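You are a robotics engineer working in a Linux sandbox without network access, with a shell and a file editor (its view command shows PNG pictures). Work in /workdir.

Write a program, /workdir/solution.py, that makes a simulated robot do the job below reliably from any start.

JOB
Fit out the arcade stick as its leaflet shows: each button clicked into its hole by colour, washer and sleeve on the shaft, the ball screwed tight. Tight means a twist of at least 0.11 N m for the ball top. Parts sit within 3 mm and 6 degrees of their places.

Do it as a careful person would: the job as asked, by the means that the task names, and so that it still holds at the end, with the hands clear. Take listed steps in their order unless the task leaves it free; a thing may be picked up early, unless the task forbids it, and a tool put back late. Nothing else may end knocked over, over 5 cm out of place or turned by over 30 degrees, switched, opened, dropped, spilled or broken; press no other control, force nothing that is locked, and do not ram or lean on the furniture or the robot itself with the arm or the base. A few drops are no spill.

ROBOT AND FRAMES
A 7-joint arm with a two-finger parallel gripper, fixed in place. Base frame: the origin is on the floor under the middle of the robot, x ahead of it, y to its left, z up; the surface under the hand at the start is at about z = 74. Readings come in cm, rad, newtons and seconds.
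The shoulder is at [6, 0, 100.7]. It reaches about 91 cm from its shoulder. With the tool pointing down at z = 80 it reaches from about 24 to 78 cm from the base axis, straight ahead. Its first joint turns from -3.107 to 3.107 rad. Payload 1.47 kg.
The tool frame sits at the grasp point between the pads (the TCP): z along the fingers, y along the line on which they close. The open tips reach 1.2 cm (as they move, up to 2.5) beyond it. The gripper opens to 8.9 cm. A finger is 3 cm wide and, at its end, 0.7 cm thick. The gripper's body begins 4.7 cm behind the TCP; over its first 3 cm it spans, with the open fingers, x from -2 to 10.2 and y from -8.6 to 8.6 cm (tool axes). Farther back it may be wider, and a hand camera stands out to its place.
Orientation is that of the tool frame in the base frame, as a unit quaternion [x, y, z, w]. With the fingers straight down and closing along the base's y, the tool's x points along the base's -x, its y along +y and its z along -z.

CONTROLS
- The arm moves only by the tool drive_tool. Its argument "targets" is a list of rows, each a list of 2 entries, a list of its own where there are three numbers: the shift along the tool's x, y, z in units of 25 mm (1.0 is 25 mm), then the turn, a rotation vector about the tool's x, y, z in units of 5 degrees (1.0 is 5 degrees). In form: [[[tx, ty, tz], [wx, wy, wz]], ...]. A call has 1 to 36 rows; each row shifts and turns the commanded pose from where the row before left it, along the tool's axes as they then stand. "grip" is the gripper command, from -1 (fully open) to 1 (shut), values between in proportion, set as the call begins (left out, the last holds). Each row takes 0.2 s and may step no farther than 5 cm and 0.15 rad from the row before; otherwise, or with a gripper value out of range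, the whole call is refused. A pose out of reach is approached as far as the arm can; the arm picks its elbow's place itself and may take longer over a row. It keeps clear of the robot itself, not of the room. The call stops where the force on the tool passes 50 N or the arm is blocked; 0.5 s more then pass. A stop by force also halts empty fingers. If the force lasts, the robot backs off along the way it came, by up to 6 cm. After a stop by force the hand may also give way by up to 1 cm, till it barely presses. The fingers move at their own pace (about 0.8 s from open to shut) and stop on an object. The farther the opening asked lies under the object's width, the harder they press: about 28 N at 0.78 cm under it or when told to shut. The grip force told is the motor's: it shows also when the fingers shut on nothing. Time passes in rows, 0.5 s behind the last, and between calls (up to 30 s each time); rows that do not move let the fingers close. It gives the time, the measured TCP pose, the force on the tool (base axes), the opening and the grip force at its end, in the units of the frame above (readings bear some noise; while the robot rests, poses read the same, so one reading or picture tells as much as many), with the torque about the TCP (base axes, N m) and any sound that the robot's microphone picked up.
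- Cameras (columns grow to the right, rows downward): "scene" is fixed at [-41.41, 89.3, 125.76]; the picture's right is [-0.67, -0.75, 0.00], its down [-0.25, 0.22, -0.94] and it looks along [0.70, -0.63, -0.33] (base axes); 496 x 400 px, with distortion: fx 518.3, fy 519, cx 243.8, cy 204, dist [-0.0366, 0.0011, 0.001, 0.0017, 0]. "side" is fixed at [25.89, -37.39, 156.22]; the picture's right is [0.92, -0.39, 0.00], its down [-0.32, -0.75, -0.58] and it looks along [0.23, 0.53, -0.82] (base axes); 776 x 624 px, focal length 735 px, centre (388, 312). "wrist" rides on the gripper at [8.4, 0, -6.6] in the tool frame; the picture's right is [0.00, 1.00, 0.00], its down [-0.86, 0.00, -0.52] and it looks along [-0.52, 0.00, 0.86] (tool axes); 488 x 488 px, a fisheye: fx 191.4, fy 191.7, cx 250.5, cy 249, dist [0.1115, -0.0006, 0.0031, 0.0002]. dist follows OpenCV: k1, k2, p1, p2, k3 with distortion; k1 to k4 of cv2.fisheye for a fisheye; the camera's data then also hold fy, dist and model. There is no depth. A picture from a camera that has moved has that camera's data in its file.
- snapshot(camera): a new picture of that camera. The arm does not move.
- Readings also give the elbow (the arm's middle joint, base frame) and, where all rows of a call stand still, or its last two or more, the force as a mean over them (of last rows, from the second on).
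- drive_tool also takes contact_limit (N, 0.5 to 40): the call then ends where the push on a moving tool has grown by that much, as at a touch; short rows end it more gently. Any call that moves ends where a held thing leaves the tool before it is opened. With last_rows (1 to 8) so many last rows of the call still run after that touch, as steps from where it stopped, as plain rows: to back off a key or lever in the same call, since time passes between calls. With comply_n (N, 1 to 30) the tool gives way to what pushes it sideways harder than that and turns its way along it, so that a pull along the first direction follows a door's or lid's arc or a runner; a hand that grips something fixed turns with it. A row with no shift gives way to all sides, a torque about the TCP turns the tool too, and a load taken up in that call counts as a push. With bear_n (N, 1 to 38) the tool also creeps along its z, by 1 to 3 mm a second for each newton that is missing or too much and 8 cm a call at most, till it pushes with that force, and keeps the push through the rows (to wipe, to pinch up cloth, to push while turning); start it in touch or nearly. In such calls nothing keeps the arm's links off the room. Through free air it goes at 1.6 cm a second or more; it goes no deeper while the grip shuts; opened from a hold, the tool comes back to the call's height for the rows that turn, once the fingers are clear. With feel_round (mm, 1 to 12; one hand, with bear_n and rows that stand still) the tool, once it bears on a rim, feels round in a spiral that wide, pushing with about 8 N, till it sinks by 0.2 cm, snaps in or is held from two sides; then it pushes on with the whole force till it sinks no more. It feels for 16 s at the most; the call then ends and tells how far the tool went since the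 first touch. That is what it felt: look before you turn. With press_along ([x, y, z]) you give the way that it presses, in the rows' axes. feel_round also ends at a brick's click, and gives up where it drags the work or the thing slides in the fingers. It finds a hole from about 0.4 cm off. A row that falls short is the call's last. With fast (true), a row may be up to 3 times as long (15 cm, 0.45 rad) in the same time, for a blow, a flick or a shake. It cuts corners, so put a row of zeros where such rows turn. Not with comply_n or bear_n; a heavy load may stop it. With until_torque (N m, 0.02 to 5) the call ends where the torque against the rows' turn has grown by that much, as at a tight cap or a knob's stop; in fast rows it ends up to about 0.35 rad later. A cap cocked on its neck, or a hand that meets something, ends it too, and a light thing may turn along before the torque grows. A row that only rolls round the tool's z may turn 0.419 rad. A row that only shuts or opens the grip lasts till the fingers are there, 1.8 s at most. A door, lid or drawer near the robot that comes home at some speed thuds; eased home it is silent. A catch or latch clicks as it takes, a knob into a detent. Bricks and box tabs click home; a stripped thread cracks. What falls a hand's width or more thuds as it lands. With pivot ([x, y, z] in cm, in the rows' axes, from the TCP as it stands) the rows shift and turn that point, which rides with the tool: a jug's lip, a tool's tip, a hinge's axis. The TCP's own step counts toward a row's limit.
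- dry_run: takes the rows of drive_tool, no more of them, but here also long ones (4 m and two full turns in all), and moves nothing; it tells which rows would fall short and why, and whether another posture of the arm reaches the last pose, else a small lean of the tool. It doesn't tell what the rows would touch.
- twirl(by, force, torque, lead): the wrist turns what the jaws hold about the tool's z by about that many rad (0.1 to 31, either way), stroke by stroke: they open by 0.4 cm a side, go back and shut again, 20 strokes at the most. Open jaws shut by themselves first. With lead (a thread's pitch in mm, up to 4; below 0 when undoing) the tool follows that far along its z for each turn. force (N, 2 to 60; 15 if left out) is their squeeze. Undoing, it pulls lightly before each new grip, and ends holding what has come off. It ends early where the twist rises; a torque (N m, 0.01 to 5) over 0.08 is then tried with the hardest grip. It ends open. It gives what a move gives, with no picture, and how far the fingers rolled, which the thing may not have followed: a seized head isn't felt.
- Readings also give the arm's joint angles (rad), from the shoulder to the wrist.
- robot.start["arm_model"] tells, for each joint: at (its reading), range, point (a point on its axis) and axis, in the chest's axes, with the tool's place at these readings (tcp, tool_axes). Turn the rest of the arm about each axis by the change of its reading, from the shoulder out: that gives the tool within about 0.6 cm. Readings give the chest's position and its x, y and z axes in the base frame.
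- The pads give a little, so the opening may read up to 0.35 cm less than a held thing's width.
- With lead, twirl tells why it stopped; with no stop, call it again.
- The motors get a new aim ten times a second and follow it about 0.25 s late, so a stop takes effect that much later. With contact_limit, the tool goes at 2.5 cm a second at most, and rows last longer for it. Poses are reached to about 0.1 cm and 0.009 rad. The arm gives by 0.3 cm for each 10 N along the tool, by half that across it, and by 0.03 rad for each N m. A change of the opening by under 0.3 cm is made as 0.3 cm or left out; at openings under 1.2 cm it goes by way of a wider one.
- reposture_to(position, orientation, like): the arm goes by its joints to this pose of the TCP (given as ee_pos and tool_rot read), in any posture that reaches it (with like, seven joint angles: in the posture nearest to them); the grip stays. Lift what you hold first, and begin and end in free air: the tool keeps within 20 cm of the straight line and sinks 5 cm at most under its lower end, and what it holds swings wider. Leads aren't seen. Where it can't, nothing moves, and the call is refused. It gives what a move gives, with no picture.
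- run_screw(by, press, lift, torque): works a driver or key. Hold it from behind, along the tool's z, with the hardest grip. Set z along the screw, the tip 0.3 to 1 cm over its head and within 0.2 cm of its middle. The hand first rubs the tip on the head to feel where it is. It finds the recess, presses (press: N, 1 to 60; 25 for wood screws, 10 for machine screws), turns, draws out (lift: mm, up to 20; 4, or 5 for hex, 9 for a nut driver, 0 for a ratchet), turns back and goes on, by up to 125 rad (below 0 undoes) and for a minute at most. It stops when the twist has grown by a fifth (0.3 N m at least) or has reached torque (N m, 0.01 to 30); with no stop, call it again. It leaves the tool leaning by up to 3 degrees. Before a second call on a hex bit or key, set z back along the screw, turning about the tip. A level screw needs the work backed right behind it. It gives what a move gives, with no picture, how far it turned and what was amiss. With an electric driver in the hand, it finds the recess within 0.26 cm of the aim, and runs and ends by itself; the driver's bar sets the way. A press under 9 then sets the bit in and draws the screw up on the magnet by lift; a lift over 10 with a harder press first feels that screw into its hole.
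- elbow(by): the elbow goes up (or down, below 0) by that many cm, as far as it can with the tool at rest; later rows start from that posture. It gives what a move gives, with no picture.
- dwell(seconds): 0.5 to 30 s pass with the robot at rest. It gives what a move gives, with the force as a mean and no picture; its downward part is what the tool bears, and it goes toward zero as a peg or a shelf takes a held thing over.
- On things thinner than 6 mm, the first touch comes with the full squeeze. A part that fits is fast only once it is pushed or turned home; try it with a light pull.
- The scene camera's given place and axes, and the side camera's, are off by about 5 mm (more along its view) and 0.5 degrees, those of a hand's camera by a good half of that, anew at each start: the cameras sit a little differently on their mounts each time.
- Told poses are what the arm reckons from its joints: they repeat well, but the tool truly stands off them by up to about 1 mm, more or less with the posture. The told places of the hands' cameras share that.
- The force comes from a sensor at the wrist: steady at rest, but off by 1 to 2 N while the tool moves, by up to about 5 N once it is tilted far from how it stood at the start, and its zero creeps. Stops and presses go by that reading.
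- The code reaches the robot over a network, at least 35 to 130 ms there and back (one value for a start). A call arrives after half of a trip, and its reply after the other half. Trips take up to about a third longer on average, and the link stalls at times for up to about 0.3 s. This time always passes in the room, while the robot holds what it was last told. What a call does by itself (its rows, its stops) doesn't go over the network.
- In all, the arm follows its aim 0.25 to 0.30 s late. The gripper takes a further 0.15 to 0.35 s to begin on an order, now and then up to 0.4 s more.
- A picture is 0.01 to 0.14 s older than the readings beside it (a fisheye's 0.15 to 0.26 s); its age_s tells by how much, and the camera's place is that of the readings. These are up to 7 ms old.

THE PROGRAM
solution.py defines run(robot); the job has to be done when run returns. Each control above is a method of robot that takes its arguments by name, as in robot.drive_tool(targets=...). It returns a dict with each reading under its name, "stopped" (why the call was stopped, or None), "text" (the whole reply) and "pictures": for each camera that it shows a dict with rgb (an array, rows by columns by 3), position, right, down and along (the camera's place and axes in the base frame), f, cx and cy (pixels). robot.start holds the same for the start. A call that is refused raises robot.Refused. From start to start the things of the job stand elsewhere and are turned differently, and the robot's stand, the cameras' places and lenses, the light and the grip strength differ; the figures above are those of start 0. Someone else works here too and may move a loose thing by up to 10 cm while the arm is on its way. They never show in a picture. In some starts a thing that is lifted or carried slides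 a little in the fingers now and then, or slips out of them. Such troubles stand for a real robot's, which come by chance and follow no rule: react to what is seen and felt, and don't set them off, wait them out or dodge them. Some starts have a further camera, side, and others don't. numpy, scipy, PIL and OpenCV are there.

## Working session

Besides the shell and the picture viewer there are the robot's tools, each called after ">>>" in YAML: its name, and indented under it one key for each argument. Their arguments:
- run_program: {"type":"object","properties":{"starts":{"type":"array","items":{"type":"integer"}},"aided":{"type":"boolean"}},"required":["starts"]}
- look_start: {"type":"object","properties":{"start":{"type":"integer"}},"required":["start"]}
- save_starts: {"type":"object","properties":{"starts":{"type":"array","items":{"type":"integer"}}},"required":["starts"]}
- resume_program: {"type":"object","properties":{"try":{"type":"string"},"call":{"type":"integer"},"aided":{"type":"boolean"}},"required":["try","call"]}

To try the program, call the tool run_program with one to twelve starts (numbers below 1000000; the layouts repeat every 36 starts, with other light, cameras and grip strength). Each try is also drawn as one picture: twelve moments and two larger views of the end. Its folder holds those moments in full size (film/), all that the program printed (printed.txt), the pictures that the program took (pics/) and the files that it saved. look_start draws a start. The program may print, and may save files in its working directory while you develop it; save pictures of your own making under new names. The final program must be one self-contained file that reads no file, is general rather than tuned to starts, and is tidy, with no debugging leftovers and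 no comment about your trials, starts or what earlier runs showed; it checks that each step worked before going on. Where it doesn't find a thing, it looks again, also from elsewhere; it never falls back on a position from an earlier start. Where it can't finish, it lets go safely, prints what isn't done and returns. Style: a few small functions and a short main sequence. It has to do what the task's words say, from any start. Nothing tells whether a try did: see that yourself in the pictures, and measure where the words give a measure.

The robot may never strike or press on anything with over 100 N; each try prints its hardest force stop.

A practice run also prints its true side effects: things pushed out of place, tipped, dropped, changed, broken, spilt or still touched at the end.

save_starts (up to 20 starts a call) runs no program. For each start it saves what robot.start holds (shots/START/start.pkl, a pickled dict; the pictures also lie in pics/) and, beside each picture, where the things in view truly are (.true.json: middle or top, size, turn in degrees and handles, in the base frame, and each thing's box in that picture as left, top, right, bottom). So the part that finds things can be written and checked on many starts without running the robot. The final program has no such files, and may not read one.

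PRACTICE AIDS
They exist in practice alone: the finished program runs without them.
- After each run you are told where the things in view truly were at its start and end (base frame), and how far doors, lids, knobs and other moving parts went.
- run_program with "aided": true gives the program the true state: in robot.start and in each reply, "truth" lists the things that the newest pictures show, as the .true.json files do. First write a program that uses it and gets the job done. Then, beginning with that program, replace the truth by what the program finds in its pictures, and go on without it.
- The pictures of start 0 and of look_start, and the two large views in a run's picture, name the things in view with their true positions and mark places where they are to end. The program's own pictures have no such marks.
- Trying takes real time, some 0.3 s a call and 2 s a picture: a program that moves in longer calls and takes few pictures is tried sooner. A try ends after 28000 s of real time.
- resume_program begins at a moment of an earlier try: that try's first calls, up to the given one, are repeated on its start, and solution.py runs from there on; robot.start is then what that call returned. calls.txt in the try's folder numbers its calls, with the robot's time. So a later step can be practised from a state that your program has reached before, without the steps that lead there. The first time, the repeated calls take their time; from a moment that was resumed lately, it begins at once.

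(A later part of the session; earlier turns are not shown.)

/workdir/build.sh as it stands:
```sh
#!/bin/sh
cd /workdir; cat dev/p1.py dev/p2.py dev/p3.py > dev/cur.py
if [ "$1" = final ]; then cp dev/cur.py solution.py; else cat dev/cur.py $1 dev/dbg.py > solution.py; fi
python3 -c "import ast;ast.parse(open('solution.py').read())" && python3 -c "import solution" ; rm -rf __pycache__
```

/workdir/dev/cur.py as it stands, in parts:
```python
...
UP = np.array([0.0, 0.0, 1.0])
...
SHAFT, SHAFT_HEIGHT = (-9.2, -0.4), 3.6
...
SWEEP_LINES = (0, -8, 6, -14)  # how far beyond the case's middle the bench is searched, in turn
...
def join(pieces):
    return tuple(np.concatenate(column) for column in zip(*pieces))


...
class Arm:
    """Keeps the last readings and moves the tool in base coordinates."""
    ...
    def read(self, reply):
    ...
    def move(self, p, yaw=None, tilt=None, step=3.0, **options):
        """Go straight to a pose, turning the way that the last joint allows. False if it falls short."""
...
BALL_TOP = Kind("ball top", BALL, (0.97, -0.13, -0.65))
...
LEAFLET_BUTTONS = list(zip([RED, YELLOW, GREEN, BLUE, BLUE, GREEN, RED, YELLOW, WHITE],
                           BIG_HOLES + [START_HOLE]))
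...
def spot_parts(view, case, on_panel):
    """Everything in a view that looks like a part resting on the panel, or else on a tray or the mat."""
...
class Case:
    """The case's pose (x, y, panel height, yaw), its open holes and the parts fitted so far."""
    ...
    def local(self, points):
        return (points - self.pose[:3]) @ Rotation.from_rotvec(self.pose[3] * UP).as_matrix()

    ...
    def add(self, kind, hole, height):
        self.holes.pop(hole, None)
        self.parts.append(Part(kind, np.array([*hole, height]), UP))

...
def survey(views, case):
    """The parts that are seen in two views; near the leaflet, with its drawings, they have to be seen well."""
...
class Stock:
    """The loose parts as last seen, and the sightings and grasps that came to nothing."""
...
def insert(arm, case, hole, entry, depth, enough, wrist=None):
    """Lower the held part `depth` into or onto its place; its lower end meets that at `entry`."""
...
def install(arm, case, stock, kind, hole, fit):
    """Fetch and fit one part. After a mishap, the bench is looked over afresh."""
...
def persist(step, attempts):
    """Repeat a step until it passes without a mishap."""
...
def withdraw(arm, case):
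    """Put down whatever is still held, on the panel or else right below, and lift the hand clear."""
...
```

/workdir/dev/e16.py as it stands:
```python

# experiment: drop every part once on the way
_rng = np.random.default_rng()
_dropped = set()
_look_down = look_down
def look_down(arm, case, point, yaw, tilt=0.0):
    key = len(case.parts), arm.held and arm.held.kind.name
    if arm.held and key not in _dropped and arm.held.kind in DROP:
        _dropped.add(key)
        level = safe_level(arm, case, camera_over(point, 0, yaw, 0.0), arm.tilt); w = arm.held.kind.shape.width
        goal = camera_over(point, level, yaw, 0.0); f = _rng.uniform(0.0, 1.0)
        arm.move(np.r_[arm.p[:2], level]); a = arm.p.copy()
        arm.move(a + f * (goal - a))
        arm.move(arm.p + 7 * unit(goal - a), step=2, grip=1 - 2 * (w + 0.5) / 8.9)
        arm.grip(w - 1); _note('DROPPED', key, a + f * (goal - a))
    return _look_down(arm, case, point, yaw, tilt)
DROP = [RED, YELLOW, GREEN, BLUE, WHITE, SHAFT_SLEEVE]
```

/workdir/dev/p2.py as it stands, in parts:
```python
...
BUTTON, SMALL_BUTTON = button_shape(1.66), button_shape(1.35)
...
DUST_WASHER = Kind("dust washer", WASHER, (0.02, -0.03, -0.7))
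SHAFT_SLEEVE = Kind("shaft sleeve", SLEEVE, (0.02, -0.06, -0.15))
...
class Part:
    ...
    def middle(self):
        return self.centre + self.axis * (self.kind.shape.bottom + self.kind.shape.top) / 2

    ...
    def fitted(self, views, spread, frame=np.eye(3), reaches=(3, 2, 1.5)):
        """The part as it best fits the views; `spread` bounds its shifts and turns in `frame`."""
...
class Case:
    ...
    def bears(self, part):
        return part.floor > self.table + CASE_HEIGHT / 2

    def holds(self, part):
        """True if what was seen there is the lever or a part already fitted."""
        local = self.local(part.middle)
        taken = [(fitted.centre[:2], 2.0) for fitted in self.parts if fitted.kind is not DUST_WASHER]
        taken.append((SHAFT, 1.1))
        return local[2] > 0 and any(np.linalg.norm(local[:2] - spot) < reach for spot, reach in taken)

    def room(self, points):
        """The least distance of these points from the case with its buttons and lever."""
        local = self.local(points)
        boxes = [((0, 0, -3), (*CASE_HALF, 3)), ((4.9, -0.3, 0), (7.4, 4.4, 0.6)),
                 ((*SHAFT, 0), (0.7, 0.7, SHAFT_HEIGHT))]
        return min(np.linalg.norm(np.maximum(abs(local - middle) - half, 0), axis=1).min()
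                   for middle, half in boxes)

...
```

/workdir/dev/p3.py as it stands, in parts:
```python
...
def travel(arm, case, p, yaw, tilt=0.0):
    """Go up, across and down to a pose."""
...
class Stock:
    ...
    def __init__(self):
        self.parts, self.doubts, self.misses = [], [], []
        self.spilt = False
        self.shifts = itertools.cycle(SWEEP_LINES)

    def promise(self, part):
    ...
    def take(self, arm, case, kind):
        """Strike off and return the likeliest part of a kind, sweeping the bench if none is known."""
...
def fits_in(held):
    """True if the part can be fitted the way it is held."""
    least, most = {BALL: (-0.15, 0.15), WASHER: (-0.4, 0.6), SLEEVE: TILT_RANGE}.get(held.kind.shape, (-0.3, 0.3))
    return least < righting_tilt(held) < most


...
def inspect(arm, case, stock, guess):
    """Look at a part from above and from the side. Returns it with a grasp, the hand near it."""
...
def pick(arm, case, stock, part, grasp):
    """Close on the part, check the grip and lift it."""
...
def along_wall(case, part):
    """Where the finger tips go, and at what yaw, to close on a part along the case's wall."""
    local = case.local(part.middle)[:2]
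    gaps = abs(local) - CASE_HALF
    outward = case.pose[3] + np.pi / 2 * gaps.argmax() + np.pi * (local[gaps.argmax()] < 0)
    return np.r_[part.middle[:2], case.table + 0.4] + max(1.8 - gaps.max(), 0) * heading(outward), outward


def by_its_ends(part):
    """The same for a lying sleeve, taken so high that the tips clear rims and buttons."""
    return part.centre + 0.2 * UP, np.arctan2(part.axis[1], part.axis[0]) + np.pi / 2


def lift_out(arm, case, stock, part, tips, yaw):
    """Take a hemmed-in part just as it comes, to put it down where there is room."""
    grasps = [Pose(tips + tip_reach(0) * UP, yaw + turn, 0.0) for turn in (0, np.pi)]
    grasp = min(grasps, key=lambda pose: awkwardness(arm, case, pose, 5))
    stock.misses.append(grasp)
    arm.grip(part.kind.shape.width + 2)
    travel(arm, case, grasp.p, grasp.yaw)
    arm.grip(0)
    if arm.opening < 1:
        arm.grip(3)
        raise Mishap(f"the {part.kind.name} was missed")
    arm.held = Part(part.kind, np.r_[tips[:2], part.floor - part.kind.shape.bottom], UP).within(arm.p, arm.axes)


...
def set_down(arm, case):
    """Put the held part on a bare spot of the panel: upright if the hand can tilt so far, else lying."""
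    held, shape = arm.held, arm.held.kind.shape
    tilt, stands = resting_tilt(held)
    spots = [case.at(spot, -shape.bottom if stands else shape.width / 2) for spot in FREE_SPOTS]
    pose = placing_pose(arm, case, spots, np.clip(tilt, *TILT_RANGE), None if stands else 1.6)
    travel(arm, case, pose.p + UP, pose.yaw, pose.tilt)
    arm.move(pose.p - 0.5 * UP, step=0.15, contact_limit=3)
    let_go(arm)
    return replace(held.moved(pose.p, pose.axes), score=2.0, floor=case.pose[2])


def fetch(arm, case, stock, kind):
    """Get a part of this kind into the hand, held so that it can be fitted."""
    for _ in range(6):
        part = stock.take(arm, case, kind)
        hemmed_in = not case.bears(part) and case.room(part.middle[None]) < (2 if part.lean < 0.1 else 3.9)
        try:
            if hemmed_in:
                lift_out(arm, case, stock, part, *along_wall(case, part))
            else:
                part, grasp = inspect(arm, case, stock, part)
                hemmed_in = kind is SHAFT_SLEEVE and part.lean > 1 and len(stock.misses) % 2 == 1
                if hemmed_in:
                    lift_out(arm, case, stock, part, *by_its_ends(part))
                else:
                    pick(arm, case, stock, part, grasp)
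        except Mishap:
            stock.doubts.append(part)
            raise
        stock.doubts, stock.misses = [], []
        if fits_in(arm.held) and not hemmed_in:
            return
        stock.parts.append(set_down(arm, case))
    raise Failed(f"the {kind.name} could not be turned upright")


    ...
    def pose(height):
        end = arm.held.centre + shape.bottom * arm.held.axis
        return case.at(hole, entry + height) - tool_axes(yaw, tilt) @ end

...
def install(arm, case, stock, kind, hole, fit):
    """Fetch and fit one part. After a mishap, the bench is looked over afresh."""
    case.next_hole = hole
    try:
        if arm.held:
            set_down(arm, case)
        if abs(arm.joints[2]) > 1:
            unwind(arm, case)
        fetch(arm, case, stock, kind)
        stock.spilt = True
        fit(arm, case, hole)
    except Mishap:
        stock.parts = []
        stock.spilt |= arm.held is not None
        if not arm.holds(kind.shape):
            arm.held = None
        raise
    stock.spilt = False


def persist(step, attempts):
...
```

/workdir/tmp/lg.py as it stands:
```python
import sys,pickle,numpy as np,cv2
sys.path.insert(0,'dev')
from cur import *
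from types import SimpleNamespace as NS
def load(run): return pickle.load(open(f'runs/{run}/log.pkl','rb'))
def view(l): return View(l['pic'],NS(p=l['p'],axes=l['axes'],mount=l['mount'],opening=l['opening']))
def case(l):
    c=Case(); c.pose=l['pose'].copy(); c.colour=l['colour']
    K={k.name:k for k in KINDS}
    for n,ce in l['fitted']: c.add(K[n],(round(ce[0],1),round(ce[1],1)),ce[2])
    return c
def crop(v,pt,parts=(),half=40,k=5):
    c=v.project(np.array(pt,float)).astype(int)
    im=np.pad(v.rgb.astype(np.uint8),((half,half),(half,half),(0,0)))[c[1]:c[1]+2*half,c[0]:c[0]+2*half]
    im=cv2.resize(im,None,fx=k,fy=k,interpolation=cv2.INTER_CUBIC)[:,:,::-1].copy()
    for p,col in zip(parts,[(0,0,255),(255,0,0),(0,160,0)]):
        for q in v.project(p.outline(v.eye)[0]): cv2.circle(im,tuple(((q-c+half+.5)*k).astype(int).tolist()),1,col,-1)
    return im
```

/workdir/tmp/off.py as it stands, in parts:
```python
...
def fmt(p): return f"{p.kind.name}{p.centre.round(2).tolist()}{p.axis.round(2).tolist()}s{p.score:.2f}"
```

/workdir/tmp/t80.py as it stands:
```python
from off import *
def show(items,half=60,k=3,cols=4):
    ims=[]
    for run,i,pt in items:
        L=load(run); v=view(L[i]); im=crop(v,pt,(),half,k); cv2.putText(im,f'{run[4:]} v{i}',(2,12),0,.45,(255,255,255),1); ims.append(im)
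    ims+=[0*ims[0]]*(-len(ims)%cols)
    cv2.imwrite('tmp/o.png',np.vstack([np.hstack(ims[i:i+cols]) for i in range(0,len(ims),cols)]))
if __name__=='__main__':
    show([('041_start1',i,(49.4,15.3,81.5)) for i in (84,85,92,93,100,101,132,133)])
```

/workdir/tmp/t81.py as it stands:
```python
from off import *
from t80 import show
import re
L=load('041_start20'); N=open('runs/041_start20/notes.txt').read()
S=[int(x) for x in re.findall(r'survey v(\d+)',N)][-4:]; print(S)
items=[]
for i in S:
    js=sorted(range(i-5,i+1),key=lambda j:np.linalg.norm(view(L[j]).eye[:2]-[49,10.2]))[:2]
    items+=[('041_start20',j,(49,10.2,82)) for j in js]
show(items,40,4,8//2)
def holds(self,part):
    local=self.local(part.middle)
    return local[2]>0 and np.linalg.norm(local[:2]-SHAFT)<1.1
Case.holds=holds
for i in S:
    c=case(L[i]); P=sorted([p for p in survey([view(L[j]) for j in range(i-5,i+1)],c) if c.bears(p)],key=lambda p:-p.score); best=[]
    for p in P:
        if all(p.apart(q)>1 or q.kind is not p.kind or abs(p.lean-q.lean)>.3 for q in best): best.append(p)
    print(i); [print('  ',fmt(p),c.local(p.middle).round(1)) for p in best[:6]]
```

View /workdir/tmp/o.png

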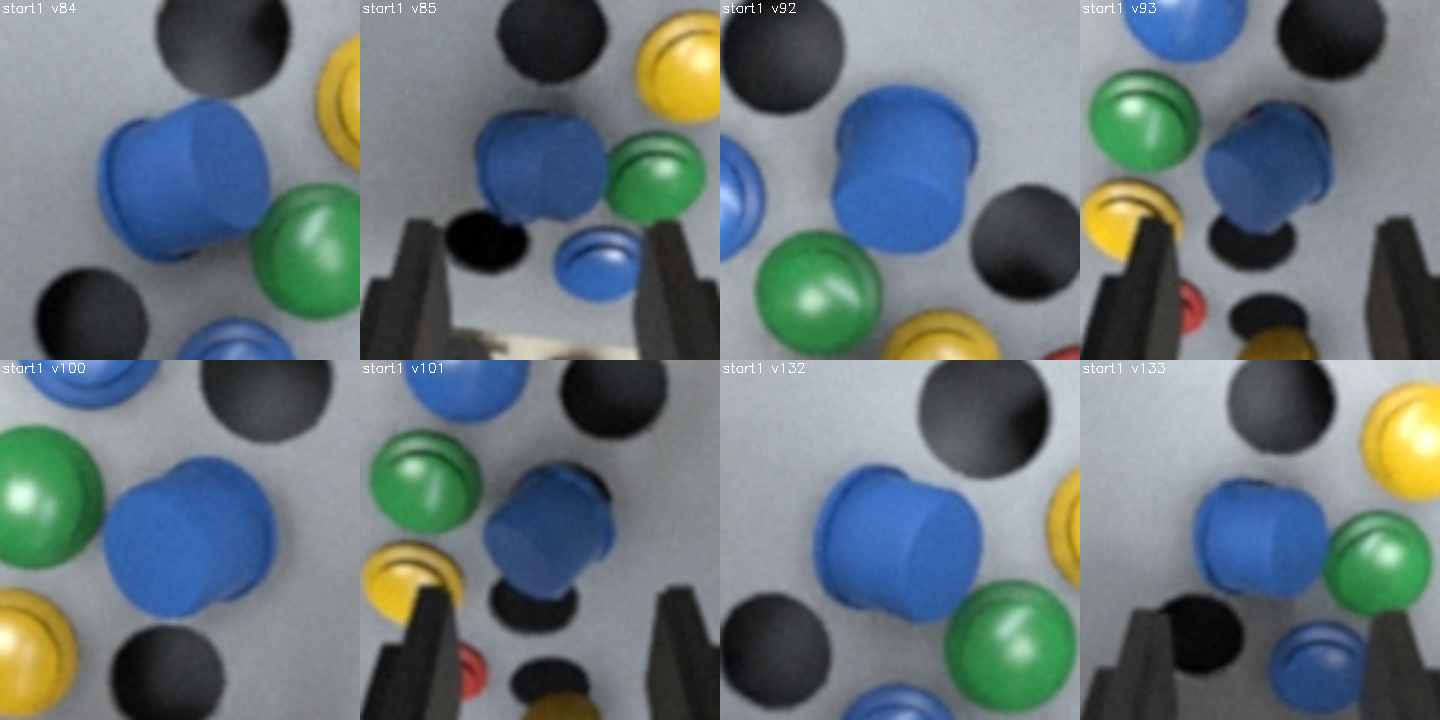

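```bash
cd /workdir; sed -i 's/^show(items,40,4,8\/\/2)/show(items[:4],40,4,4)/' tmp/t81.py; python3 -c "
import sys; sys.path.insert(0,'tmp'); exec(open('tmp/t81.py').read())"
```

```text
[127, 133, 139, 145]Traceback (most recent call last):
  File "<string>", line 2, in <module>
    import sys; sys.path.insert(0,'tmp'); exec(open('tmp/t81.py').read())
                                          ~~~~^^^^^^^^^^^^^^^^^^^^^^^^^^^
  File "<string>", line 10, in <module>
  File "/workdir/tmp/t80.py", line 5, in show
    L=load(run); v=view(L[i]); im=crop(v,pt,(),half,k); cv2.putText(im,f'{run[4:]} v{i}',(2,12),0,.45,(255,255,255),1); ims.append(im)
                                  ~~~~^^^^^^^^^^^^^^^^
  File "/workdir/tmp/lg.py", line 15, in crop
    im=cv2.resize(im,None,fx=k,fy=k,interpolation=cv2.INTER_CUBIC)[:,:,::-1].copy()
       ~~~~~~~~~~^^^^^^^^^^^^^^^^^^^^^^^^^^^^^^^^^^^^^^^^^^^^^^^^^
cv2.error: OpenCV(4.12.0) /io/opencv/modules/imgproc/src/resize.cpp:4208: error: (-215:Assertion failed) !ssize.empty() in function 'resize'
```

View /workdir/tmp/o.png

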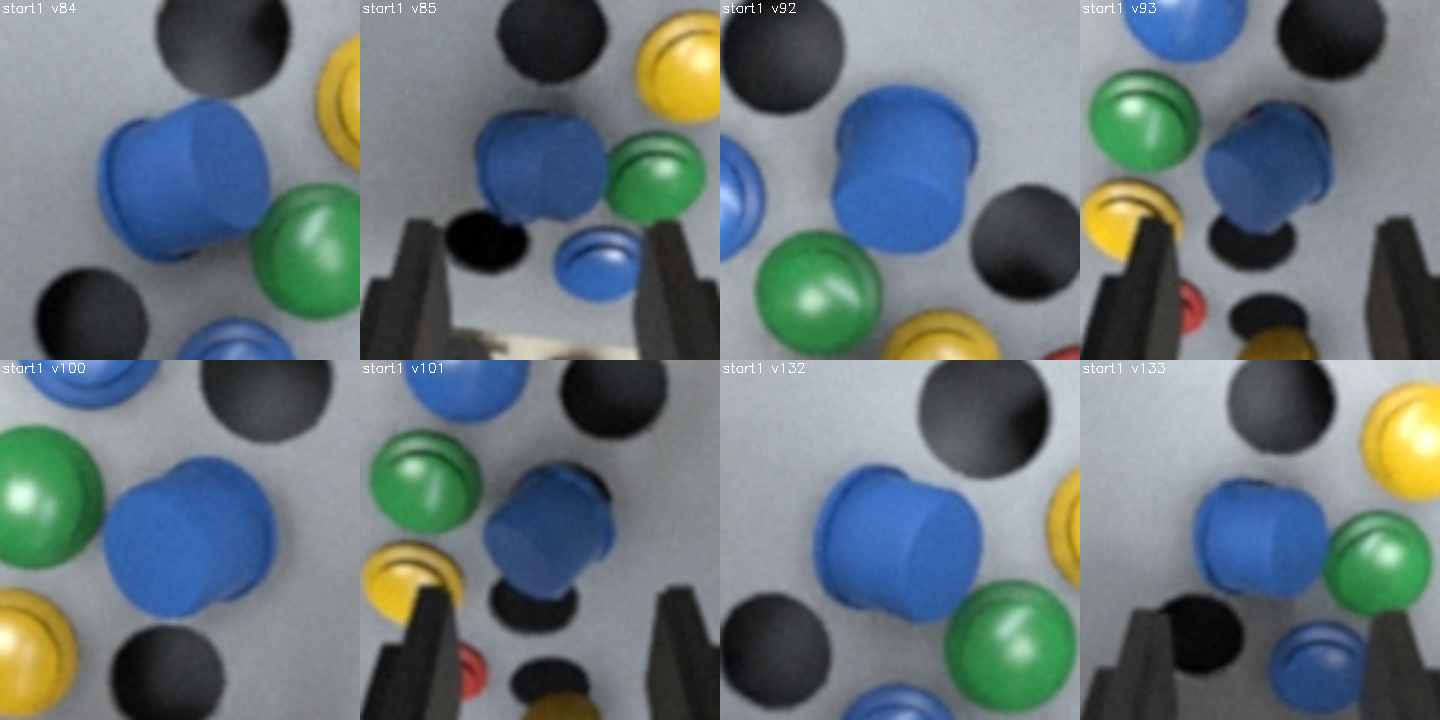

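```bash
cd /workdir; sed -i 's/c=v.project(np.array(pt,float)).astype(int)/c=np.clip(v.project(np.array(pt,float)).astype(int),0,487)/' tmp/lg.py; sed -i 's/^show(items\[:4\],40,4,4)/show(items,40,2,8)/' tmp/t81.py; python3 -c "
import sys; sys.path.insert(0,'tmp'); exec(open('tmp/t81.py').read())"
```

```text
[127, 133, 139, 145]
127
   green button[48.8, 10.99, 81.91][0.0, 0.0, 1.0]s0.67 [5.7 1.8 1.4]
   green button[48.64, 10.39, 80.59][-0.0, -0.0, -1.0]s0.59 [6.3 1.8 1.4]
   shaft sleeve[46.63, 7.83, 80.53][0.81, 0.59, 0.0]s0.48 [9.2 0.2 0.7]
133
139
   green button[49.03, 11.02, 81.91][0.0, 0.0, 1.0]s0.75 [5.7 2.  1.4]
   green button[49.15, 9.67, 80.59][-0.0, -0.0, -1.0]s0.65 [7.  2.4 1.4]
   white button[45.33, 10.17, 81.91][0.0, 0.0, 1.0]s0.56 [ 7.1 -1.5  1.4]
   dust washer[46.31, 14.49, 80.71][0.0, 0.0, 1.0]s0.54 [ 2.7 -1.2  0.9]
   yellow button[49.71, 13.53, 80.59][-0.0, -0.0, -1.0]s0.51 [3.1 2.3 1.4]
145
   green button[49.54, 10.41, 81.91][0.0, 0.0, 1.0]s0.64 [6.2 2.6 1.4]
   shaft sleeve[46.89, 12.3, 80.53][0.81, 0.59, 0.0]s0.47 [ 4.7 -0.3  0.7]
```

View /workdir/tmp/o.png

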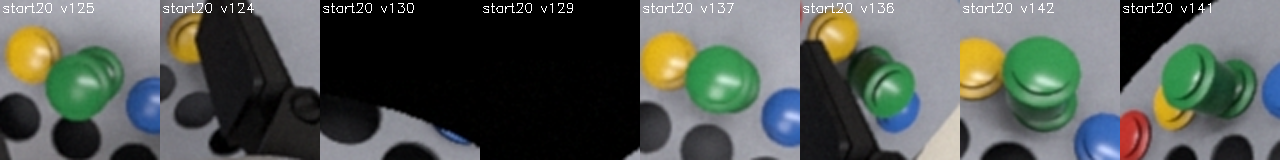

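```bash
cd /workdir; cat > tmp/t82.py <<'E'
from off import *
import re,glob,cur
from multiprocessing import Pool
real=Case.holds
sp=cur.spot_parts
def one(a):
    d,i=a; L=load(d); c=case(L[i]); Case.holds=lambda s,p:False
    cur.spot_parts=lambda v,c,on:[p for p in sp(v,c,True) if real(c,p)] if on else []
    P=sorted(survey([view(L[j]) for j in range(i-4,i)],c),key=lambda p:-p.score)
    return [(round(float(p.score),2),d[4:],i,p.kind.name,round(float(p.lean),1),c.local(p.middle).round(1).tolist()) for p in P[:1]]
if __name__=='__main__':
    A=[]
    for d in sorted(glob.glob('runs/041*')+glob.glob('runs/027*')):
        S=[int(x) for x in re.findall(r'survey v(\d+)',open(d+'/notes.txt').read())]
        A+=[(d[5:],i) for i in (S if '041' in d else S[:3])[:26]]
    R=sum(Pool(2).map(one,A,4),[]); print(len(A),len(R))
    for r in sorted(R,reverse=True)[:22]: print(r)
E
time python3 -c "
import sys; sys.path.insert(0,'tmp'); exec(open('tmp/t82.py').read())"
```

```text
133 76
(0.79, 'start26', 99, 'yellow button', 0.0, [3.6, 2.7, 1.4])
(0.78, 'start26', 183, 'yellow button', 0.0, [3.6, 2.7, 1.4])
(0.78, 'start26', 155, 'yellow button', 0.0, [3.5, 2.7, 1.4])
(0.78, 'start26', 71, 'yellow button', 0.0, [3.6, 2.7, 1.4])
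(0.77, 'start5', 97, 'blue button', 3.1, [10.5, 1.6, 1.4])
(0.77, 'start5', 83, 'green button', 3.1, [7.0, 2.6, 1.4])
(0.77, 'start26', 127, 'yellow button', 0.0, [3.6, 2.7, 1.4])
(0.77, 'start20', 99, 'blue button', 3.1, [10.6, 1.7, 1.4])
(0.76, 'start20', 63, 'green button', 3.1, [6.9, 2.3, 1.4])
(0.75, 'start5', 130, 'green button', 3.1, [7.0, 2.6, 1.4])
(0.75, 'start20', 139, 'green button', 0.0, [5.7, 2.0, 1.4])
(0.74, 'start14', 63, 'green button', 3.1, [7.0, 2.3, 1.4])
(0.73, 'start5', 219, 'yellow button', 0.0, [3.5, 2.2, 1.4])
(0.73, 'start5', 187, 'yellow button', 0.0, [3.6, 2.2, 1.4])
(0.73, 'start5', 57, 'yellow button', 0.0, [3.5, 2.2, 1.4])
(0.73, 'start35', 117, 'green button', 3.1, [7.0, 2.2, 1.4])
(0.73, 'start14', 100, 'green button', 3.1, [7.0, 2.6, 1.4])
(0.72, 'start35', 101, 'green button', 3.1, [7.0, 2.6, 1.4])
(0.72, 'start35', 64, 'green button', 3.1, [7.0, 2.3, 1.4])
(0.72, 'start20', 85, 'green button', 3.1, [7.0, 2.7, 1.4])
(0.72, 'start14', 180, 'yellow button', 0.0, [3.5, 2.8, 1.4])
(0.71, 'start35', 166, 'yellow button', 0.0, [3.5, 2.1, 1.4])
real	4m28.429s
user	8m33.299s
sys	0m8.894s
```

```bash
cd /workdir; python3 - <<'E'
def edit(f,pairs):
    s=open(f).read()
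    for a,b in pairs:
        assert s.count(a)==1,(s.count(a),a)
        s=s.replace(a,b)
    open(f,'w').write(s)
edit('dev/p2.py',[('''        """True if what was seen there is the lever or a part already fitted."""
        local = self.local(part.middle)
        taken = [(fitted.centre[:2], 2.0) for fitted in self.parts if fitted.kind is not DUST_WASHER]
''','''        """True if what was seen there is the lever or a fitted button; buttons are told apart by colour."""
        local, is_button = self.local(part.middle), part.kind.shape in (BUTTON, SMALL_BUTTON)
        taken = [(fitted.centre[:2], 2.0) for fitted in self.parts
                 if (fitted.kind is part.kind if is_button else fitted.kind is not DUST_WASHER)]
''')])
edit('dev/p3.py',[('''def by_its_ends(part):
    """The same for a lying sleeve, taken so high that the tips clear rims and buttons."""
    return part.centre + 0.2 * UP, np.arctan2(part.axis[1], part.axis[0]) + np.pi / 2
''','''def crosswise(part, grasp):
    """The same, to close across the usual grasp and so high that the tips clear rims and buttons."""
    return np.r_[part.middle[:2], max(part.floor + 0.9, part.middle[2] - 0.5)], grasp.yaw + np.pi / 2
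'''),
('''def fetch(arm, case, stock, kind):
    """Get a part of this kind into the hand, held so that it can be fitted."""
    for _ in range(6):
        part = stock.take(arm, case, kind)
        hemmed_in = not case.bears(part) and case.room(part.middle[None]) < (2 if part.lean < 0.1 else 3.9)
        try:
            if hemmed_in:
                lift_out(arm, case, stock, part, *along_wall(case, part))
            else:
                part, grasp = inspect(arm, case, stock, part)
                hemmed_in = kind is SHAFT_SLEEVE and part.lean > 1 and len(stock.misses) % 2 == 1
                if hemmed_in:
                    lift_out(arm, case, stock, part, *crosswise(part, grasp))
                else:
                    pick(arm, case, stock, part, grasp)
        except Mishap:
            stock.doubts.append(part)
            raise
        stock.doubts, stock.misses = [], []
        if fits_in(arm.held) and not hemmed_in:
            return
'''.replace('*crosswise(part, grasp)','*by_its_ends(part)'),'''def take_up(arm, case, stock, part):
    """Get a sighted part into the hand. True if it is held so that it can be fitted."""
    try:
        if not case.bears(part) and case.room(part.middle[None]) < (2 if part.lean < 0.1 else 3.9):
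            lift_out(arm, case, stock, part, *along_wall(case, part))
            return False
        part, grasp = inspect(arm, case, stock, part)
        if len(stock.misses) % 2 and (part.lean > 0.1 or part.score < 0.7):
            lift_out(arm, case, stock, part, *crosswise(part, grasp))
            return False
        pick(arm, case, stock, part, grasp)
        return fits_in(arm.held)
    except Mishap:
        stock.doubts.append(part)
        raise


def fetch(arm, case, stock, kind):
    """Take a part of this kind, setting it down and taking it anew until it is held the right way."""
    for _ in range(6):
        ready = take_up(arm, case, stock, stock.take(arm, case, kind))
        stock.doubts, stock.misses = [], []
        if ready:
            return
'''),
('''    travel(arm, case, pose.p + UP, pose.yaw, pose.tilt)
    arm.move(pose.p - 0.5 * UP, step=0.15, contact_limit=3)
''','''    travel(arm, case, pose.p + 2.2 * UP, pose.yaw, pose.tilt)
    arm.move(pose.p - UP, step=0.15, contact_limit=3)
'''),
('''        self.spilt = False
        self.shifts = itertools.cycle(SWEEP_LINES)
''','''        self.begin()

    def begin(self):
        """Start afresh for the next part."""
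        self.spilt, self.shifts = False, itertools.cycle(SWEEP_LINES)
'''),
('''        raise
    stock.spilt = False
''','''        raise
    stock.begin()
'''),
('''    """Take a hemmed-in part just as it comes, to put it down where there is room."""''','''    """Take a part that is hemmed in or lies oddly just as it comes, to put it down where there is room."""'''),
])
E
./build.sh dev/e16.py; grep -n "" runs/041_start1/calls.txt | sed -n '412,416p'; sed -n '1,3p' /dev/null; grep "calibrate v" runs/041_start1/notes.txt runs/041_start26/notes.txt; grep "  case v" runs/041_start26/notes.txt | awk '{print $1,$2,$4,$5,$6,$7,$8,$9,$10}' | sed -n '8,16p'; grep find_case runs/041_start26/notes.txt
```

```text
412:412 653.9 s drive_tool
413:413 654.0 s snapshot
414:414 655.9 s drive_tool
415:415 656.8 s drive_tool
416:416 661.3 s drive_tool
runs/041_start1/notes.txt:   31.0 #23 calibrate v5  [48.594  8.71  79.79   1.626] [-0.1542 -0.1763 -0.2063  0.0003 -0.0018  0.003 ]
runs/041_start26/notes.txt:   29.0 #23 calibrate v5  [49.582 14.555 79.79  -1.565] [-2.7880e-01  1.0410e-01  1.2147e+00  4.0000e-04  3.6000e-03  1.3000e-03]
224.4 #152 v32 [-0.018 0.028 0. 0. ] [0.92]
227.1 #155 v33 [ 0.059 0.03 -0. 0.003] [0.99]
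276.4 #181 v39 [-0.037 -0.064 -0. -0.003] [0.91] 
340.6 #227 v46 [-0.059 -0.011 -0. -0.001] [0.64] 
343.4 #230 v47 [ 0.041 0.055 -0. -0.001] [0.94]
371.4 #246 v52 [ 0.035 -0.004 -0. 0.004] [0.94]
374.1 #249 v53 [-0.054 -0.022 -0. 0. ] [0.91]
423.8 #275 v59 [ 0.041 -0.003 0. -0.002] [0.92]
437.8 #287 v62 [-0.024 -0.022 -0. -0.001] [0.98] 
    0.8 #2 find_case v0 
```

```bash
cd /workdir; python3 - <<'E'
import sys; sys.path.insert(0,'tmp')
from off import *
L=load('041_start26'); last=None
for i,l in enumerate(L):
    if i>6 and (last is None or np.linalg.norm(l['pose'][:2]-last)>.4): print(i,l['t'],l['tag'],l['pose'].round(2)); last=l['pose'][:2]
E
grep -v "  case v\|settled\|seen_in_hand\|placing_pose\|fetch RAISED\|fetch v\|press/move\|insert/move" runs/041_start26/notes.txt | sed 's/None stopped in row.*//; s/button//g' | cut -c1-170 | awk '$1>985'
```

```text
7 40.0 ['fetch', 'take', 'sweep', 'look'] [49.58 14.55 79.79 -1.56]
10 47.9 ['fetch', 'take', 'sweep', 'look'] [43.65 14.16 79.79 -1.58]
  990.7 #597 unwind v143  [-0.297, -0.087, 0.01, 2.166, 0.005, 1.063, -0.415]
 1007.8 #616 survey v149  139
 1038.7 #635 survey v155  247
 1068.5 #643 inspect RAISED the green  is not there at a closer look open 4.18 [66.83, -4.01, 81.51]
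 1088.0 #663 survey v163  135
 1116.8 #682 survey v169  259
 1145.7 #690 inspect v171 green [56.8, -15.63, 76.05][0.98, 0.18, 0.08]s0.70 grasp rel0.48 t0.24
 1155.7 #694     fetch/pick/move/drive [55.96, -15.75, 79.89] open 4.21 F [0.1, 0.6, 1.8] 
 1156.7 #695 pick RAISED something is in the way to the green  open 4.21 [55.45, -15.95, 81.37]
 1162.6 #698 unwind v171  [-0.337, -0.086, 0.024, 2.164, -0.002, 1.063, -0.485]
 1180.8 #717 survey v177  152
 1210.4 #736 survey v183  269
 1246.1 #746 inspect v185 green [55.79, -15.04, 76.05][-0.28, 0.96, 0.08]s0.52 grasp rel2.15 t-0.24
 1263.1 #756 pick RAISED the green  was missed open 4.18 [55.62, -14.56, 77.97]
 1283.9 #776 survey v191  141
 1315.2 #795 survey v197  287
 1348.8 #803 inspect v199 green [56.55, -15.61, 76.05][0.95, 0.3, 0.09]s0.70 grasp rel-2.54 t0.12
 1358.4 #807     fetch/pick/move/drive [56.95, -15.46, 79.7] open 4.21 F [0.7, 0.0, 0.4] 
 1359.2 #808 pick RAISED something is in the way to the green  open 4.21 [57.15, -15.43, 81.52]
```

```bash
cd /workdir; cat > tmp/mkres.py <<'E'
import sys,pickle
rows=[]
for a in sys.argv[1:]:
    run,call=a.split(':'); L=pickle.load(open(f'runs/{run}/log.pkl','rb')); l=[l for l in L if l['n']<=int(call)][-1]
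    t=[float(x.split()[1]) for x in open(f'runs/{run}/calls.txt') if x.split()[0]==call][0]
    rows.append((t,l['pose'].tolist(),l['mount'].tolist(),l['colour'].tolist(),len(l['fitted'])))
open('dev/e17.py','w').write(f'''
CAL={rows}
def run(robot):
    arm, case, stock = Arm(robot), Case(), Stock()
    _, pose, mount, colour, n = min(CAL, key=lambda c: abs(c[0] - robot.start['time_s']))
    case.pose, arm.mount, case.colour = np.array(pose), np.array(mount), np.array(colour)
    steps = [(kind, hole, fit_button) for kind, hole in LEAFLET_BUTTONS]
    steps += [(DUST_WASHER, SHAFT, fit_washer), (SHAFT_SLEEVE, SHAFT, fit_sleeve), (BALL_TOP, SHAFT, fit_ball)]
    for kind, hole, _ in steps[:n]: case.add(kind, hole, 0.08)
    steps = steps[n:]; stock.spilt = True
    try:
        while steps:
            persist(lambda: install(arm, case, stock, *steps[0]), 12)
            steps.pop(0)
        print("The arcade stick is fitted out.")
    except (Failed, robot.Refused) as failure:
        print(f"Stopped: {{failure}}. Not fitted: {{', '.join(step[0].name for step in steps)}}.")
    withdraw(arm, case)
''')
E
python3 tmp/mkres.py 041_start1:414 041_start26:277; ./build.sh dev/e17.py; sed -n '275,279p' runs/041_start26/calls.txt
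```

```text
275 423.9 s snapshot
276 425.0 s drive_tool
277 426.6 s drive_tool
278 427.4 s drive_tool
279 432.2 s drive_tool
```

>>> resume_program:
  try: "041_start1"
  call: 414

```text
start 1: the program ran to its end; ended at 1809 s after 700 calls; force stops 0; side effects: none; picture: runs/042_start1/film.png
truly, at the start (base frame, cm): arcade stick case middle [48.5, 8.8, 78.7], turned 93.0 degrees; dust washer middle [49.2, 32.0, 75.3], turned -90.0 degrees; shaft sleeve middle [57.3, 34.3, 75.6], turned 96.0 degrees; red arcade button middle [49.9, -23.8, 75.8], turned -92.0 degrees; yellow arcade button middle [37.3, -16.6, 75.8], turned -92.0 degrees; green arcade button middle [43.5, -23.6, 75.8], turned -92.0 degrees; blue arcade button middle [56.5, -17.1, 75.8], turned -92.0 degrees; blue arcade button middle [37.1, -23.4, 75.8], turned -92.0 degrees; green arcade button middle [50.1, -17.0, 75.8], turned -92.0 degrees; red arcade button middle [43.7, -16.8, 75.8], turned -92.0 degrees; yellow arcade button middle [56.3, -23.9, 75.8], turned -92.0 degrees; small white button middle [36.4, 32.0, 75.8], turned -90.0 degrees; ball top middle [42.6, 32.0, 76.0], turned -90.0 degrees; lever tray middle [46.0, 32.0, 74.6], turned -90.0 degrees; duster middle [70.5, 35.8, 76.1], its own corners [[67.3, 32.1, 74.1], [74.0, 26.9, 74.1], [65.4, 30.6, 74.1], [77.3, 39.4, 74.1]], 18% lying open
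truly, at the end (base frame, cm): arcade stick case middle [48.5, 8.8, 78.7], turned 93.0 degrees; dust washer middle [49.2, 32.0, 75.3], turned -90.0 degrees; shaft sleeve middle [57.3, 34.3, 75.6], turned 96.0 degrees; red arcade button middle [47.6, 7.9, 79.3], turned 42.0 degrees; yellow arcade button middle [51.6, 8.2, 80.8], turned -156.0 degrees; green arcade button middle [45.8, 15.4, 79.3], turned -38.0 degrees; blue arcade button middle [46.1, 19.2, 79.3], turned -42.0 degrees; blue arcade button middle [41.6, 0.1, 81.2], turned -16.0 degrees; green arcade button middle [49.3, -10.6, 75.4], turned -102.0 degrees; red arcade button middle [43.7, -16.8, 75.8], turned -92.0 degrees; yellow arcade button middle [46.0, 11.6, 79.3], turned -50.0 degrees; small white button middle [36.4, 32.0, 75.8], turned -90.0 degrees; ball top middle [42.6, 32.0, 76.0], turned -90.0 degrees; button tray middle [46.8, -20.3, 74.5], turned -92.0 degrees; leaflet middle [75.0, -7.8, 87.3], turned -84.0 degrees; lever tray middle [46.0, 32.0, 74.6], turned -90.0 degrees
Trying again: the blue button was missed.
Trying again: the blue button was missed.
Trying again: the way is blocked.
Trying again: the way is blocked.
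Trying again: the way is blocked.
Trying again: the way is blocked.
Trying again: the way is blocked.
Trying again: the way is blocked.
Trying again: the way is blocked.
Trying again: the way is blocked.
Trying again: the way is blocked.
Stopped: the way is blocked. Not fitted: blue button, green button, red button, yellow button, white button, dust washer, shaft sleeve, ball top.
```

>>> resume_program:
  try: "041_start26"
  call: 277

```text
start 26: the program ran to its end; ended at 2740 s after 1100 calls; force stops 0; side effects: ar button4 on the floor; picture: runs/043_start26/film.png
truly, at the start (base frame, cm): arcade stick case middle [49.6, 14.5, 78.7], turned -90.0 degrees; dust washer middle [49.2, 37.0, 75.3], turned -90.0 degrees; shaft sleeve middle [56.6, 40.8, 75.6], turned -23.0 degrees; red arcade button middle [49.6, -19.4, 75.8], turned -87.0 degrees; yellow arcade button middle [36.5, -13.2, 75.8], turned -87.0 degrees; green arcade button middle [43.2, -19.7, 75.8], turned -87.0 degrees; blue arcade button middle [55.6, -12.3, 75.8], turned -87.0 degrees; blue arcade button middle [36.8, -20.0, 75.8], turned -87.0 degrees; green arcade button middle [49.2, -12.6, 75.8], turned -87.0 degrees; red arcade button middle [42.8, -12.9, 75.8], turned -87.0 degrees; yellow arcade button middle [56.0, -19.1, 75.8], turned -87.0 degrees; small white button middle [36.4, 37.0, 75.8], turned -90.0 degrees; ball top middle [42.6, 37.0, 76.0], turned -90.0 degrees; lever tray middle [46.0, 37.0, 74.6], turned -90.0 degrees; leaflet middle [79.0, 6.9, 87.3], turned -95.0 degrees
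truly, at the end (base frame, cm): arcade stick case middle [43.6, 14.1, 78.7], turned -90.0 degrees; dust washer middle [49.2, 37.0, 75.3], turned -90.0 degrees; shaft sleeve middle [56.6, 40.8, 75.6], turned -23.0 degrees; red arcade button middle [44.7, 14.9, 79.3], turned -41.0 degrees; yellow arcade button middle [46.0, 11.1, 79.3], turned -28.0 degrees; green arcade button middle [46.0, 7.3, 79.3], turned 3.0 degrees; blue arcade button middle [50.2, 23.1, 81.2], turned -55.0 degrees; blue arcade button middle [47.1, 26.4, 1.6], turned 103.0 degrees; green arcade button middle [56.2, -15.9, 76.0], turned -84.0 degrees; red arcade button middle [45.3, 3.5, 79.2], turned 20.0 degrees; yellow arcade button middle [56.0, -19.1, 75.8], turned -87.0 degrees; small white button middle [36.4, 37.0, 75.8], turned -90.0 degrees; ball top middle [42.6, 37.0, 76.0], turned -90.0 degrees; lever tray middle [46.0, 37.0, 74.6], turned -90.0 degrees; duster middle [70.5, 40.8, 76.1], its own corners [[67.3, 37.1, 74.1], [74.0, 31.9, 74.1], [65.4, 35.6, 74.1], [77.3, 44.4, 74.1]], 18% lying open; leaflet middle [81.0, 6.8, 87.3], turned -91.0 degrees
Trying again: something is in the way to the green button.
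Trying again: the green button would not go in.
Trying again: the blue button did not click.
Trying again: the blue button would not go in.
Trying again: the part slipped out.
Trying again: the blue button would not go in.
Trying again: the blue button would not go in.
Trying again: the blue button would not go in.
Trying again: the blue button would not go in.
Trying again: the blue button would not go in.
Trying again: the blue button would not go in.
Trying again: the blue button would not go in.
Trying again: the blue button would not go in.
Stopped: the blue button would not go in. Not fitted: blue button, blue button, green button, red button, yellow button, white button, dust washer, shaft sleeve, ball top.
```

```bash
cd /workdir; f(){ grep -v "  case v\|settled\|seen_in_hand\|placing_pose\|fetch RAISED\|fetch v\|survey" runs/$1/notes.txt | sed 's/None stopped in row.*//; s/button//g' | cut -c1-150; }; f 042_start1 | head -24; echo; f 043_start26 | head -36
```

```text
  704.5 #27 inspect v7 blue [49.59, 15.38, 81.87][-0.0, -0.0, 1.0]s0.53 grasp rel1.50 t0
  713.8 #32 pick RAISED the blue  was missed open 4.21 [49.57, 15.45, 84.51]
  719.6 #37 unwind v7  [0.393, -0.087, -0.054, 2.166, -0.002, 1.059, -1.492]
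  763.5 #62 inspect v15 blue [49.46, 14.93, 81.43][-0.34, -0.7, 0.62]s0.68 grasp rel-2.36 t0.24
  771.1 #66 lift_out v15   3.67
  777.4 #70     fetch/set_down/move/drive [55.4, 12.01, 83.94] open 3.67 F [-0.1, 0.3, 0.8] 
  780.2 #72 set_down v15 blue [55.44, 12.09, 81.87][0.0, 0.01, 1.0]s2.00
  788.5 #79 inspect v17 blue [55.17, 11.99, 81.87][0.0, -0.0, 1.0]s0.69 grasp rel-1.65 t0
  796.0 #84 pick RAISED the blue  was missed open 4.24 [55.22, 11.96, 83.88]
  845.5 #112 inspect v25 blue [55.0, 11.86, 80.55][0.0, 0.0, -1.0]s0.47 grasp rel0.45 t-0.5
  856.1 #117 lift_out v25   3.67
  865.8 #121     fetch/set_down/move/drive [42.69, -0.57, 83.19] open 3.67 F [-0.1, 0.6, 1.0] 
  869.1 #123 set_down v25 blue [42.6, -0.6, 81.87][0.0, 0.0, 1.0]s2.00
  882.5 #133 inspect v27 blue [43.61, 0.24, 80.55][-0.0, -0.0, -1.0]s0.67 grasp rel0.15 t-0.5
  891.9 #141 pick v28  blue [0.85, 0.06, 2.08][0.48, 0.0, 0.88]s0.67 3.27
  905.2 #147     fetch/set_down/move/drive [42.3, -2.92, 82.19] open 3.27 F [-1.6, 0.3, 0.6] 
  907.9 #149 set_down v28 blue [42.6, -0.6, 81.45][0.09, 0.99, 0.07]s2.00
  917.6 #157 inspect v30 blue [42.56, -0.47, 81.45][0.1, 0.99, 0.1]s0.74 grasp rel1.45 t-0.5
  929.8 #167 pick v31  blue [0.01, 0.02, 1.94][0.83, 0.0, -0.56]s0.74 3.27
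  940.3 #171     fetch/set_down/move/drive [42.17, -2.25, 83.03] open 3.27 F [-1.6, 0.5, 0.2] 
  943.0 #173 set_down v31 blue [42.6, -0.6, 81.87][-0.0, -0.0, 1.0]s2.00
  952.7 #181 inspect v33 blue [42.58, -0.71, 81.87][-0.0, 0.0, 1.0]s0.83 grasp rel1.65 t0
  962.2 #189 pick v34  blue [-0.01, 0.03, 2.06][0.01, 0.0, -1.0]s0.83 3.27
  968.1 #194     insert/travel/move/drive [51.63, 8.21, 86.96] open 3.27 F [-0.3, 1.0, 1.9] 

  478.0 #28 inspect v7 green [56.77, -15.82, 76.05][0.98, 0.18, 0.05]s0.66 grasp rel0.48 t-0.5
  486.9 #32     take_up/pick/move/drive [59.12, -15.39, 80.33] open 4.21 F [0.1, -0.5, 0.6] 
  487.7 #33 pick RAISED something is in the way to the green  open 4.21 [59.34, -15.32, 80.91]
  573.3 #80 inspect v21 green [66.84, -3.98, 76.07][0.0, -0.0, 1.0]s0.50 grasp rel-1.65 t0
  585.3 #85 lift_out v21   3.35
  595.3 #89     fetch/set_down/move/drive [36.67, 11.13, 83.22] open 3.35 F [0.3, 0.1, 0.5] 
  597.9 #91 set_down v21 green [36.59, 11.19, 81.87][-0.0, 0.0, 1.0]s2.00
  613.4 #101 inspect v23 green [36.4, 11.79, 81.45][0.05, 1.0, 0.08]s0.63 grasp rel1.13 t-0.5
  622.4 #109 pick v24  green [0.06, 0.06, 2.0][0.84, 0.0, -0.54]s0.63 3.28
  632.6 #113     fetch/set_down/move/drive [49.85, 5.09, 83.02] open 3.28 F [0.7, -0.7, 0.1] 
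  635.2 #115 set_down v24 green [50.56, 6.61, 81.87][0.0, 0.0, 1.0]s2.00
  645.5 #123 inspect v26 green [50.49, 6.68, 81.87][-0.0, -0.0, 1.0]s0.93 grasp rel2.25 t0
  654.8 #131 pick v27  green [-0.02, 0.05, 1.99][0.01, 0.0, -1.0]s0.93 3.31
  662.7 #139     fit_/insert/move/drive [45.99, 7.37, 84.2] open 3.31 F [1.2, 0.5, 1.5] 
  686.9 #149     fit_/insert/move/drive [45.98, 7.3, 84.24] open 3.28 F [0.6, 0.0, 0.8] 
  713.3 #159     fit_/insert/move/drive [46.05, 7.26, 84.17] open 3.28 F [0.2, -0.1, 1.9] 
  739.0 #169     fit_/insert/move/drive [46.07, 7.37, 84.1] open 3.28 F [0.4, -0.3, 0.9] 
  756.2 #170 insert RAISED the green  would not go in open 3.28 [46.38, 7.58, 83.78]
  763.0 #173     install/set_down/move/drive [36.65, 11.21, 83.81] open 3.28 F [0.6, -0.2, 0.5] 
  765.6 #175 set_down v31 green [36.65, 11.16, 81.87][0.0, -0.0, 1.0]s2.00
  771.2 #178 unwind v31  [0.356, -0.086, -0.003, 2.162, -0.003, 1.066, -2.391]
  811.6 #204 inspect v39 green [36.7, 11.33, 81.87][0.0, 0.0, 1.0]s0.86 grasp rel-1.50 t0
  820.6 #212 pick v40  green [0.03, -0.01, 1.98][-0.0, 0.0, -1.0]s0.86 3.28
  830.0 #220     fit_/insert/move/drive [46.02, 7.36, 83.56] open 3.28 F [0.4, -0.1, -0.1] 
  839.7 #221     fit_/insert/rest/drive [45.9, 7.32, 82.33] open 3.28 F [1.0, 0.4, 0.8] 
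  839.7 #221 insert v41  [-0.01, -0.08, -1.52] F [1.0, 0.4, 0.8]
  847.5 #226     fit_/press/move/drive [46.1, 7.34, 83.15] open 0.0 F [0.4, -0.4, 1.7] snap stopped in row 9: the force on the tool changed by as much
  860.3 #236 inspect v43 blue [36.8, -19.95, 76.47][-0.0, -0.0, 1.0]s0.86 grasp rel-2.10 t0
  869.0 #244 pick v44  blue [0.08, 0.08, 2.04][-0.0, 0.0, -1.0]s0.86 3.28
  878.9 #251     fit_/insert/move/drive [45.6, 3.54, 85.46] open 3.24 F [0.2, -0.3, 1.1] 
  903.6 #259     fit_/insert/move/drive [45.49, 3.53, 85.19] open 3.24 F [-0.2, 0.0, 0.8] 
  914.5 #260     fit_/insert/rest/drive [45.54, 3.26, 83.67] open 3.28 F [-0.1, 0.0, 1.3] 
  924.9 #269     fit_/insert/move/drive [45.52, 3.54, 83.72] open 3.28 F [0.3, -0.2, 0.8] 
  952.7 #279     fit_/insert/move/drive [45.5, 3.6, 83.44] open 3.28 F [0.3, -0.1, 0.5] 
  969.7 #280 insert v48  [0.3, -0.18, -0.7] F [0.5, -1.6, 4.8]
  975.4 #284     fit_/press/move/drive [45.28, 3.45, 86.05] open 0.0 F [-0.2, 0.5, 1.6] 
```

```bash
cd /workdir; cat > tmp/t83.py <<'E'
from off import *
from t80 import show
import re
items=[]
for run,k,pt in (('041_start1',2,(52.5,6.8,81.2)),('041_start26',1,(45.4,3.8,80.6))):
    L=load(run); N=open(f'runs/{run}/notes.txt').read()
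    S=[int(x) for x in re.findall(r'survey v(\d+)',N)]
    for i in S[k:k+4]:
        c=case(L[i]); V=[view(L[j]) for j in range(i-5,i+1)]
        print(run,i,'line',c.local(V[2].eye).round(0))
        for j,v in enumerate(V):
            P=sorted([p for p in spot_parts(v,c,True) if np.linalg.norm(p.middle-pt)<2.2],key=lambda p:-p.score)
            if P: print('    view',j,fmt(P[0]))
        P=sorted([p for p in survey(V,c) if np.linalg.norm(p.middle-pt)<2.2],key=lambda p:-p.score); print('   ->',[fmt(p) for p in P[:1]])
        if i in S[k:k+2]:
            js=sorted(range(6),key=lambda j:np.linalg.norm(V[j].eye[:2]-pt[:2]))[:2]; items+=[(run,i-5+j,pt) for j in js]
show(items,40,2,8)
E
python3 -c "
import sys; sys.path.insert(0,'tmp'); exec(open('tmp/t83.py').read())"
```

```text
041_start1 41 line [-9. -6. 21.]
    view 2 shaft sleeve[52.18, 8.07, 80.49][-0.59, 0.81, 0.0]s0.48
   -> []
041_start1 55 line [-9. 13. 18.]
   -> []
041_start1 69 line [ 9. -0. 21.]
    view 3 shaft sleeve[52.26, 7.45, 80.99][0.0, 0.0, 1.0]s0.49
   -> []
041_start1 83 line [ 9.  8. 21.]
    view 2 yellow button[53.16, 5.66, 81.45][0.25, -0.76, 0.6]s0.61
    view 3 yellow button[52.24, 6.61, 81.45][0.81, 0.58, 0.1]s0.75
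   -> ['yellow button[52.13, 6.29, 80.55][-0.0, -0.0, -1.0]s0.59']
041_start26 21 line [ 9. -9. 17.]
    view 1 white button[43.03, 2.5, 81.14][-1.0, 0.0, 0.1]s0.53
   -> []
041_start26 35 line [ 9.  6. 20.]
    view 1 red button[46.01, 2.74, 81.87][0.0, 0.0, 1.0]s0.40
    view 2 ball top[45.74, 3.25, 81.24][0.0, 0.0, 1.0]s0.92
   -> ['red button[45.92, 2.83, 81.45][0.25, -0.76, 0.6]s0.67']
041_start26 49 line [  8. -11.  17.]
   -> []
041_start26 55 line [-9. -0. 20.]
    view 3 ball top[45.55, 3.84, 81.24][0.0, 0.0, 1.0]s0.88
    view 4 ball top[45.59, 3.2, 81.24][0.0, 0.0, 1.0]s0.71
   -> ['ball top[45.55, 3.84, 81.24][0.0, 0.0, 1.0]s0.76']
```

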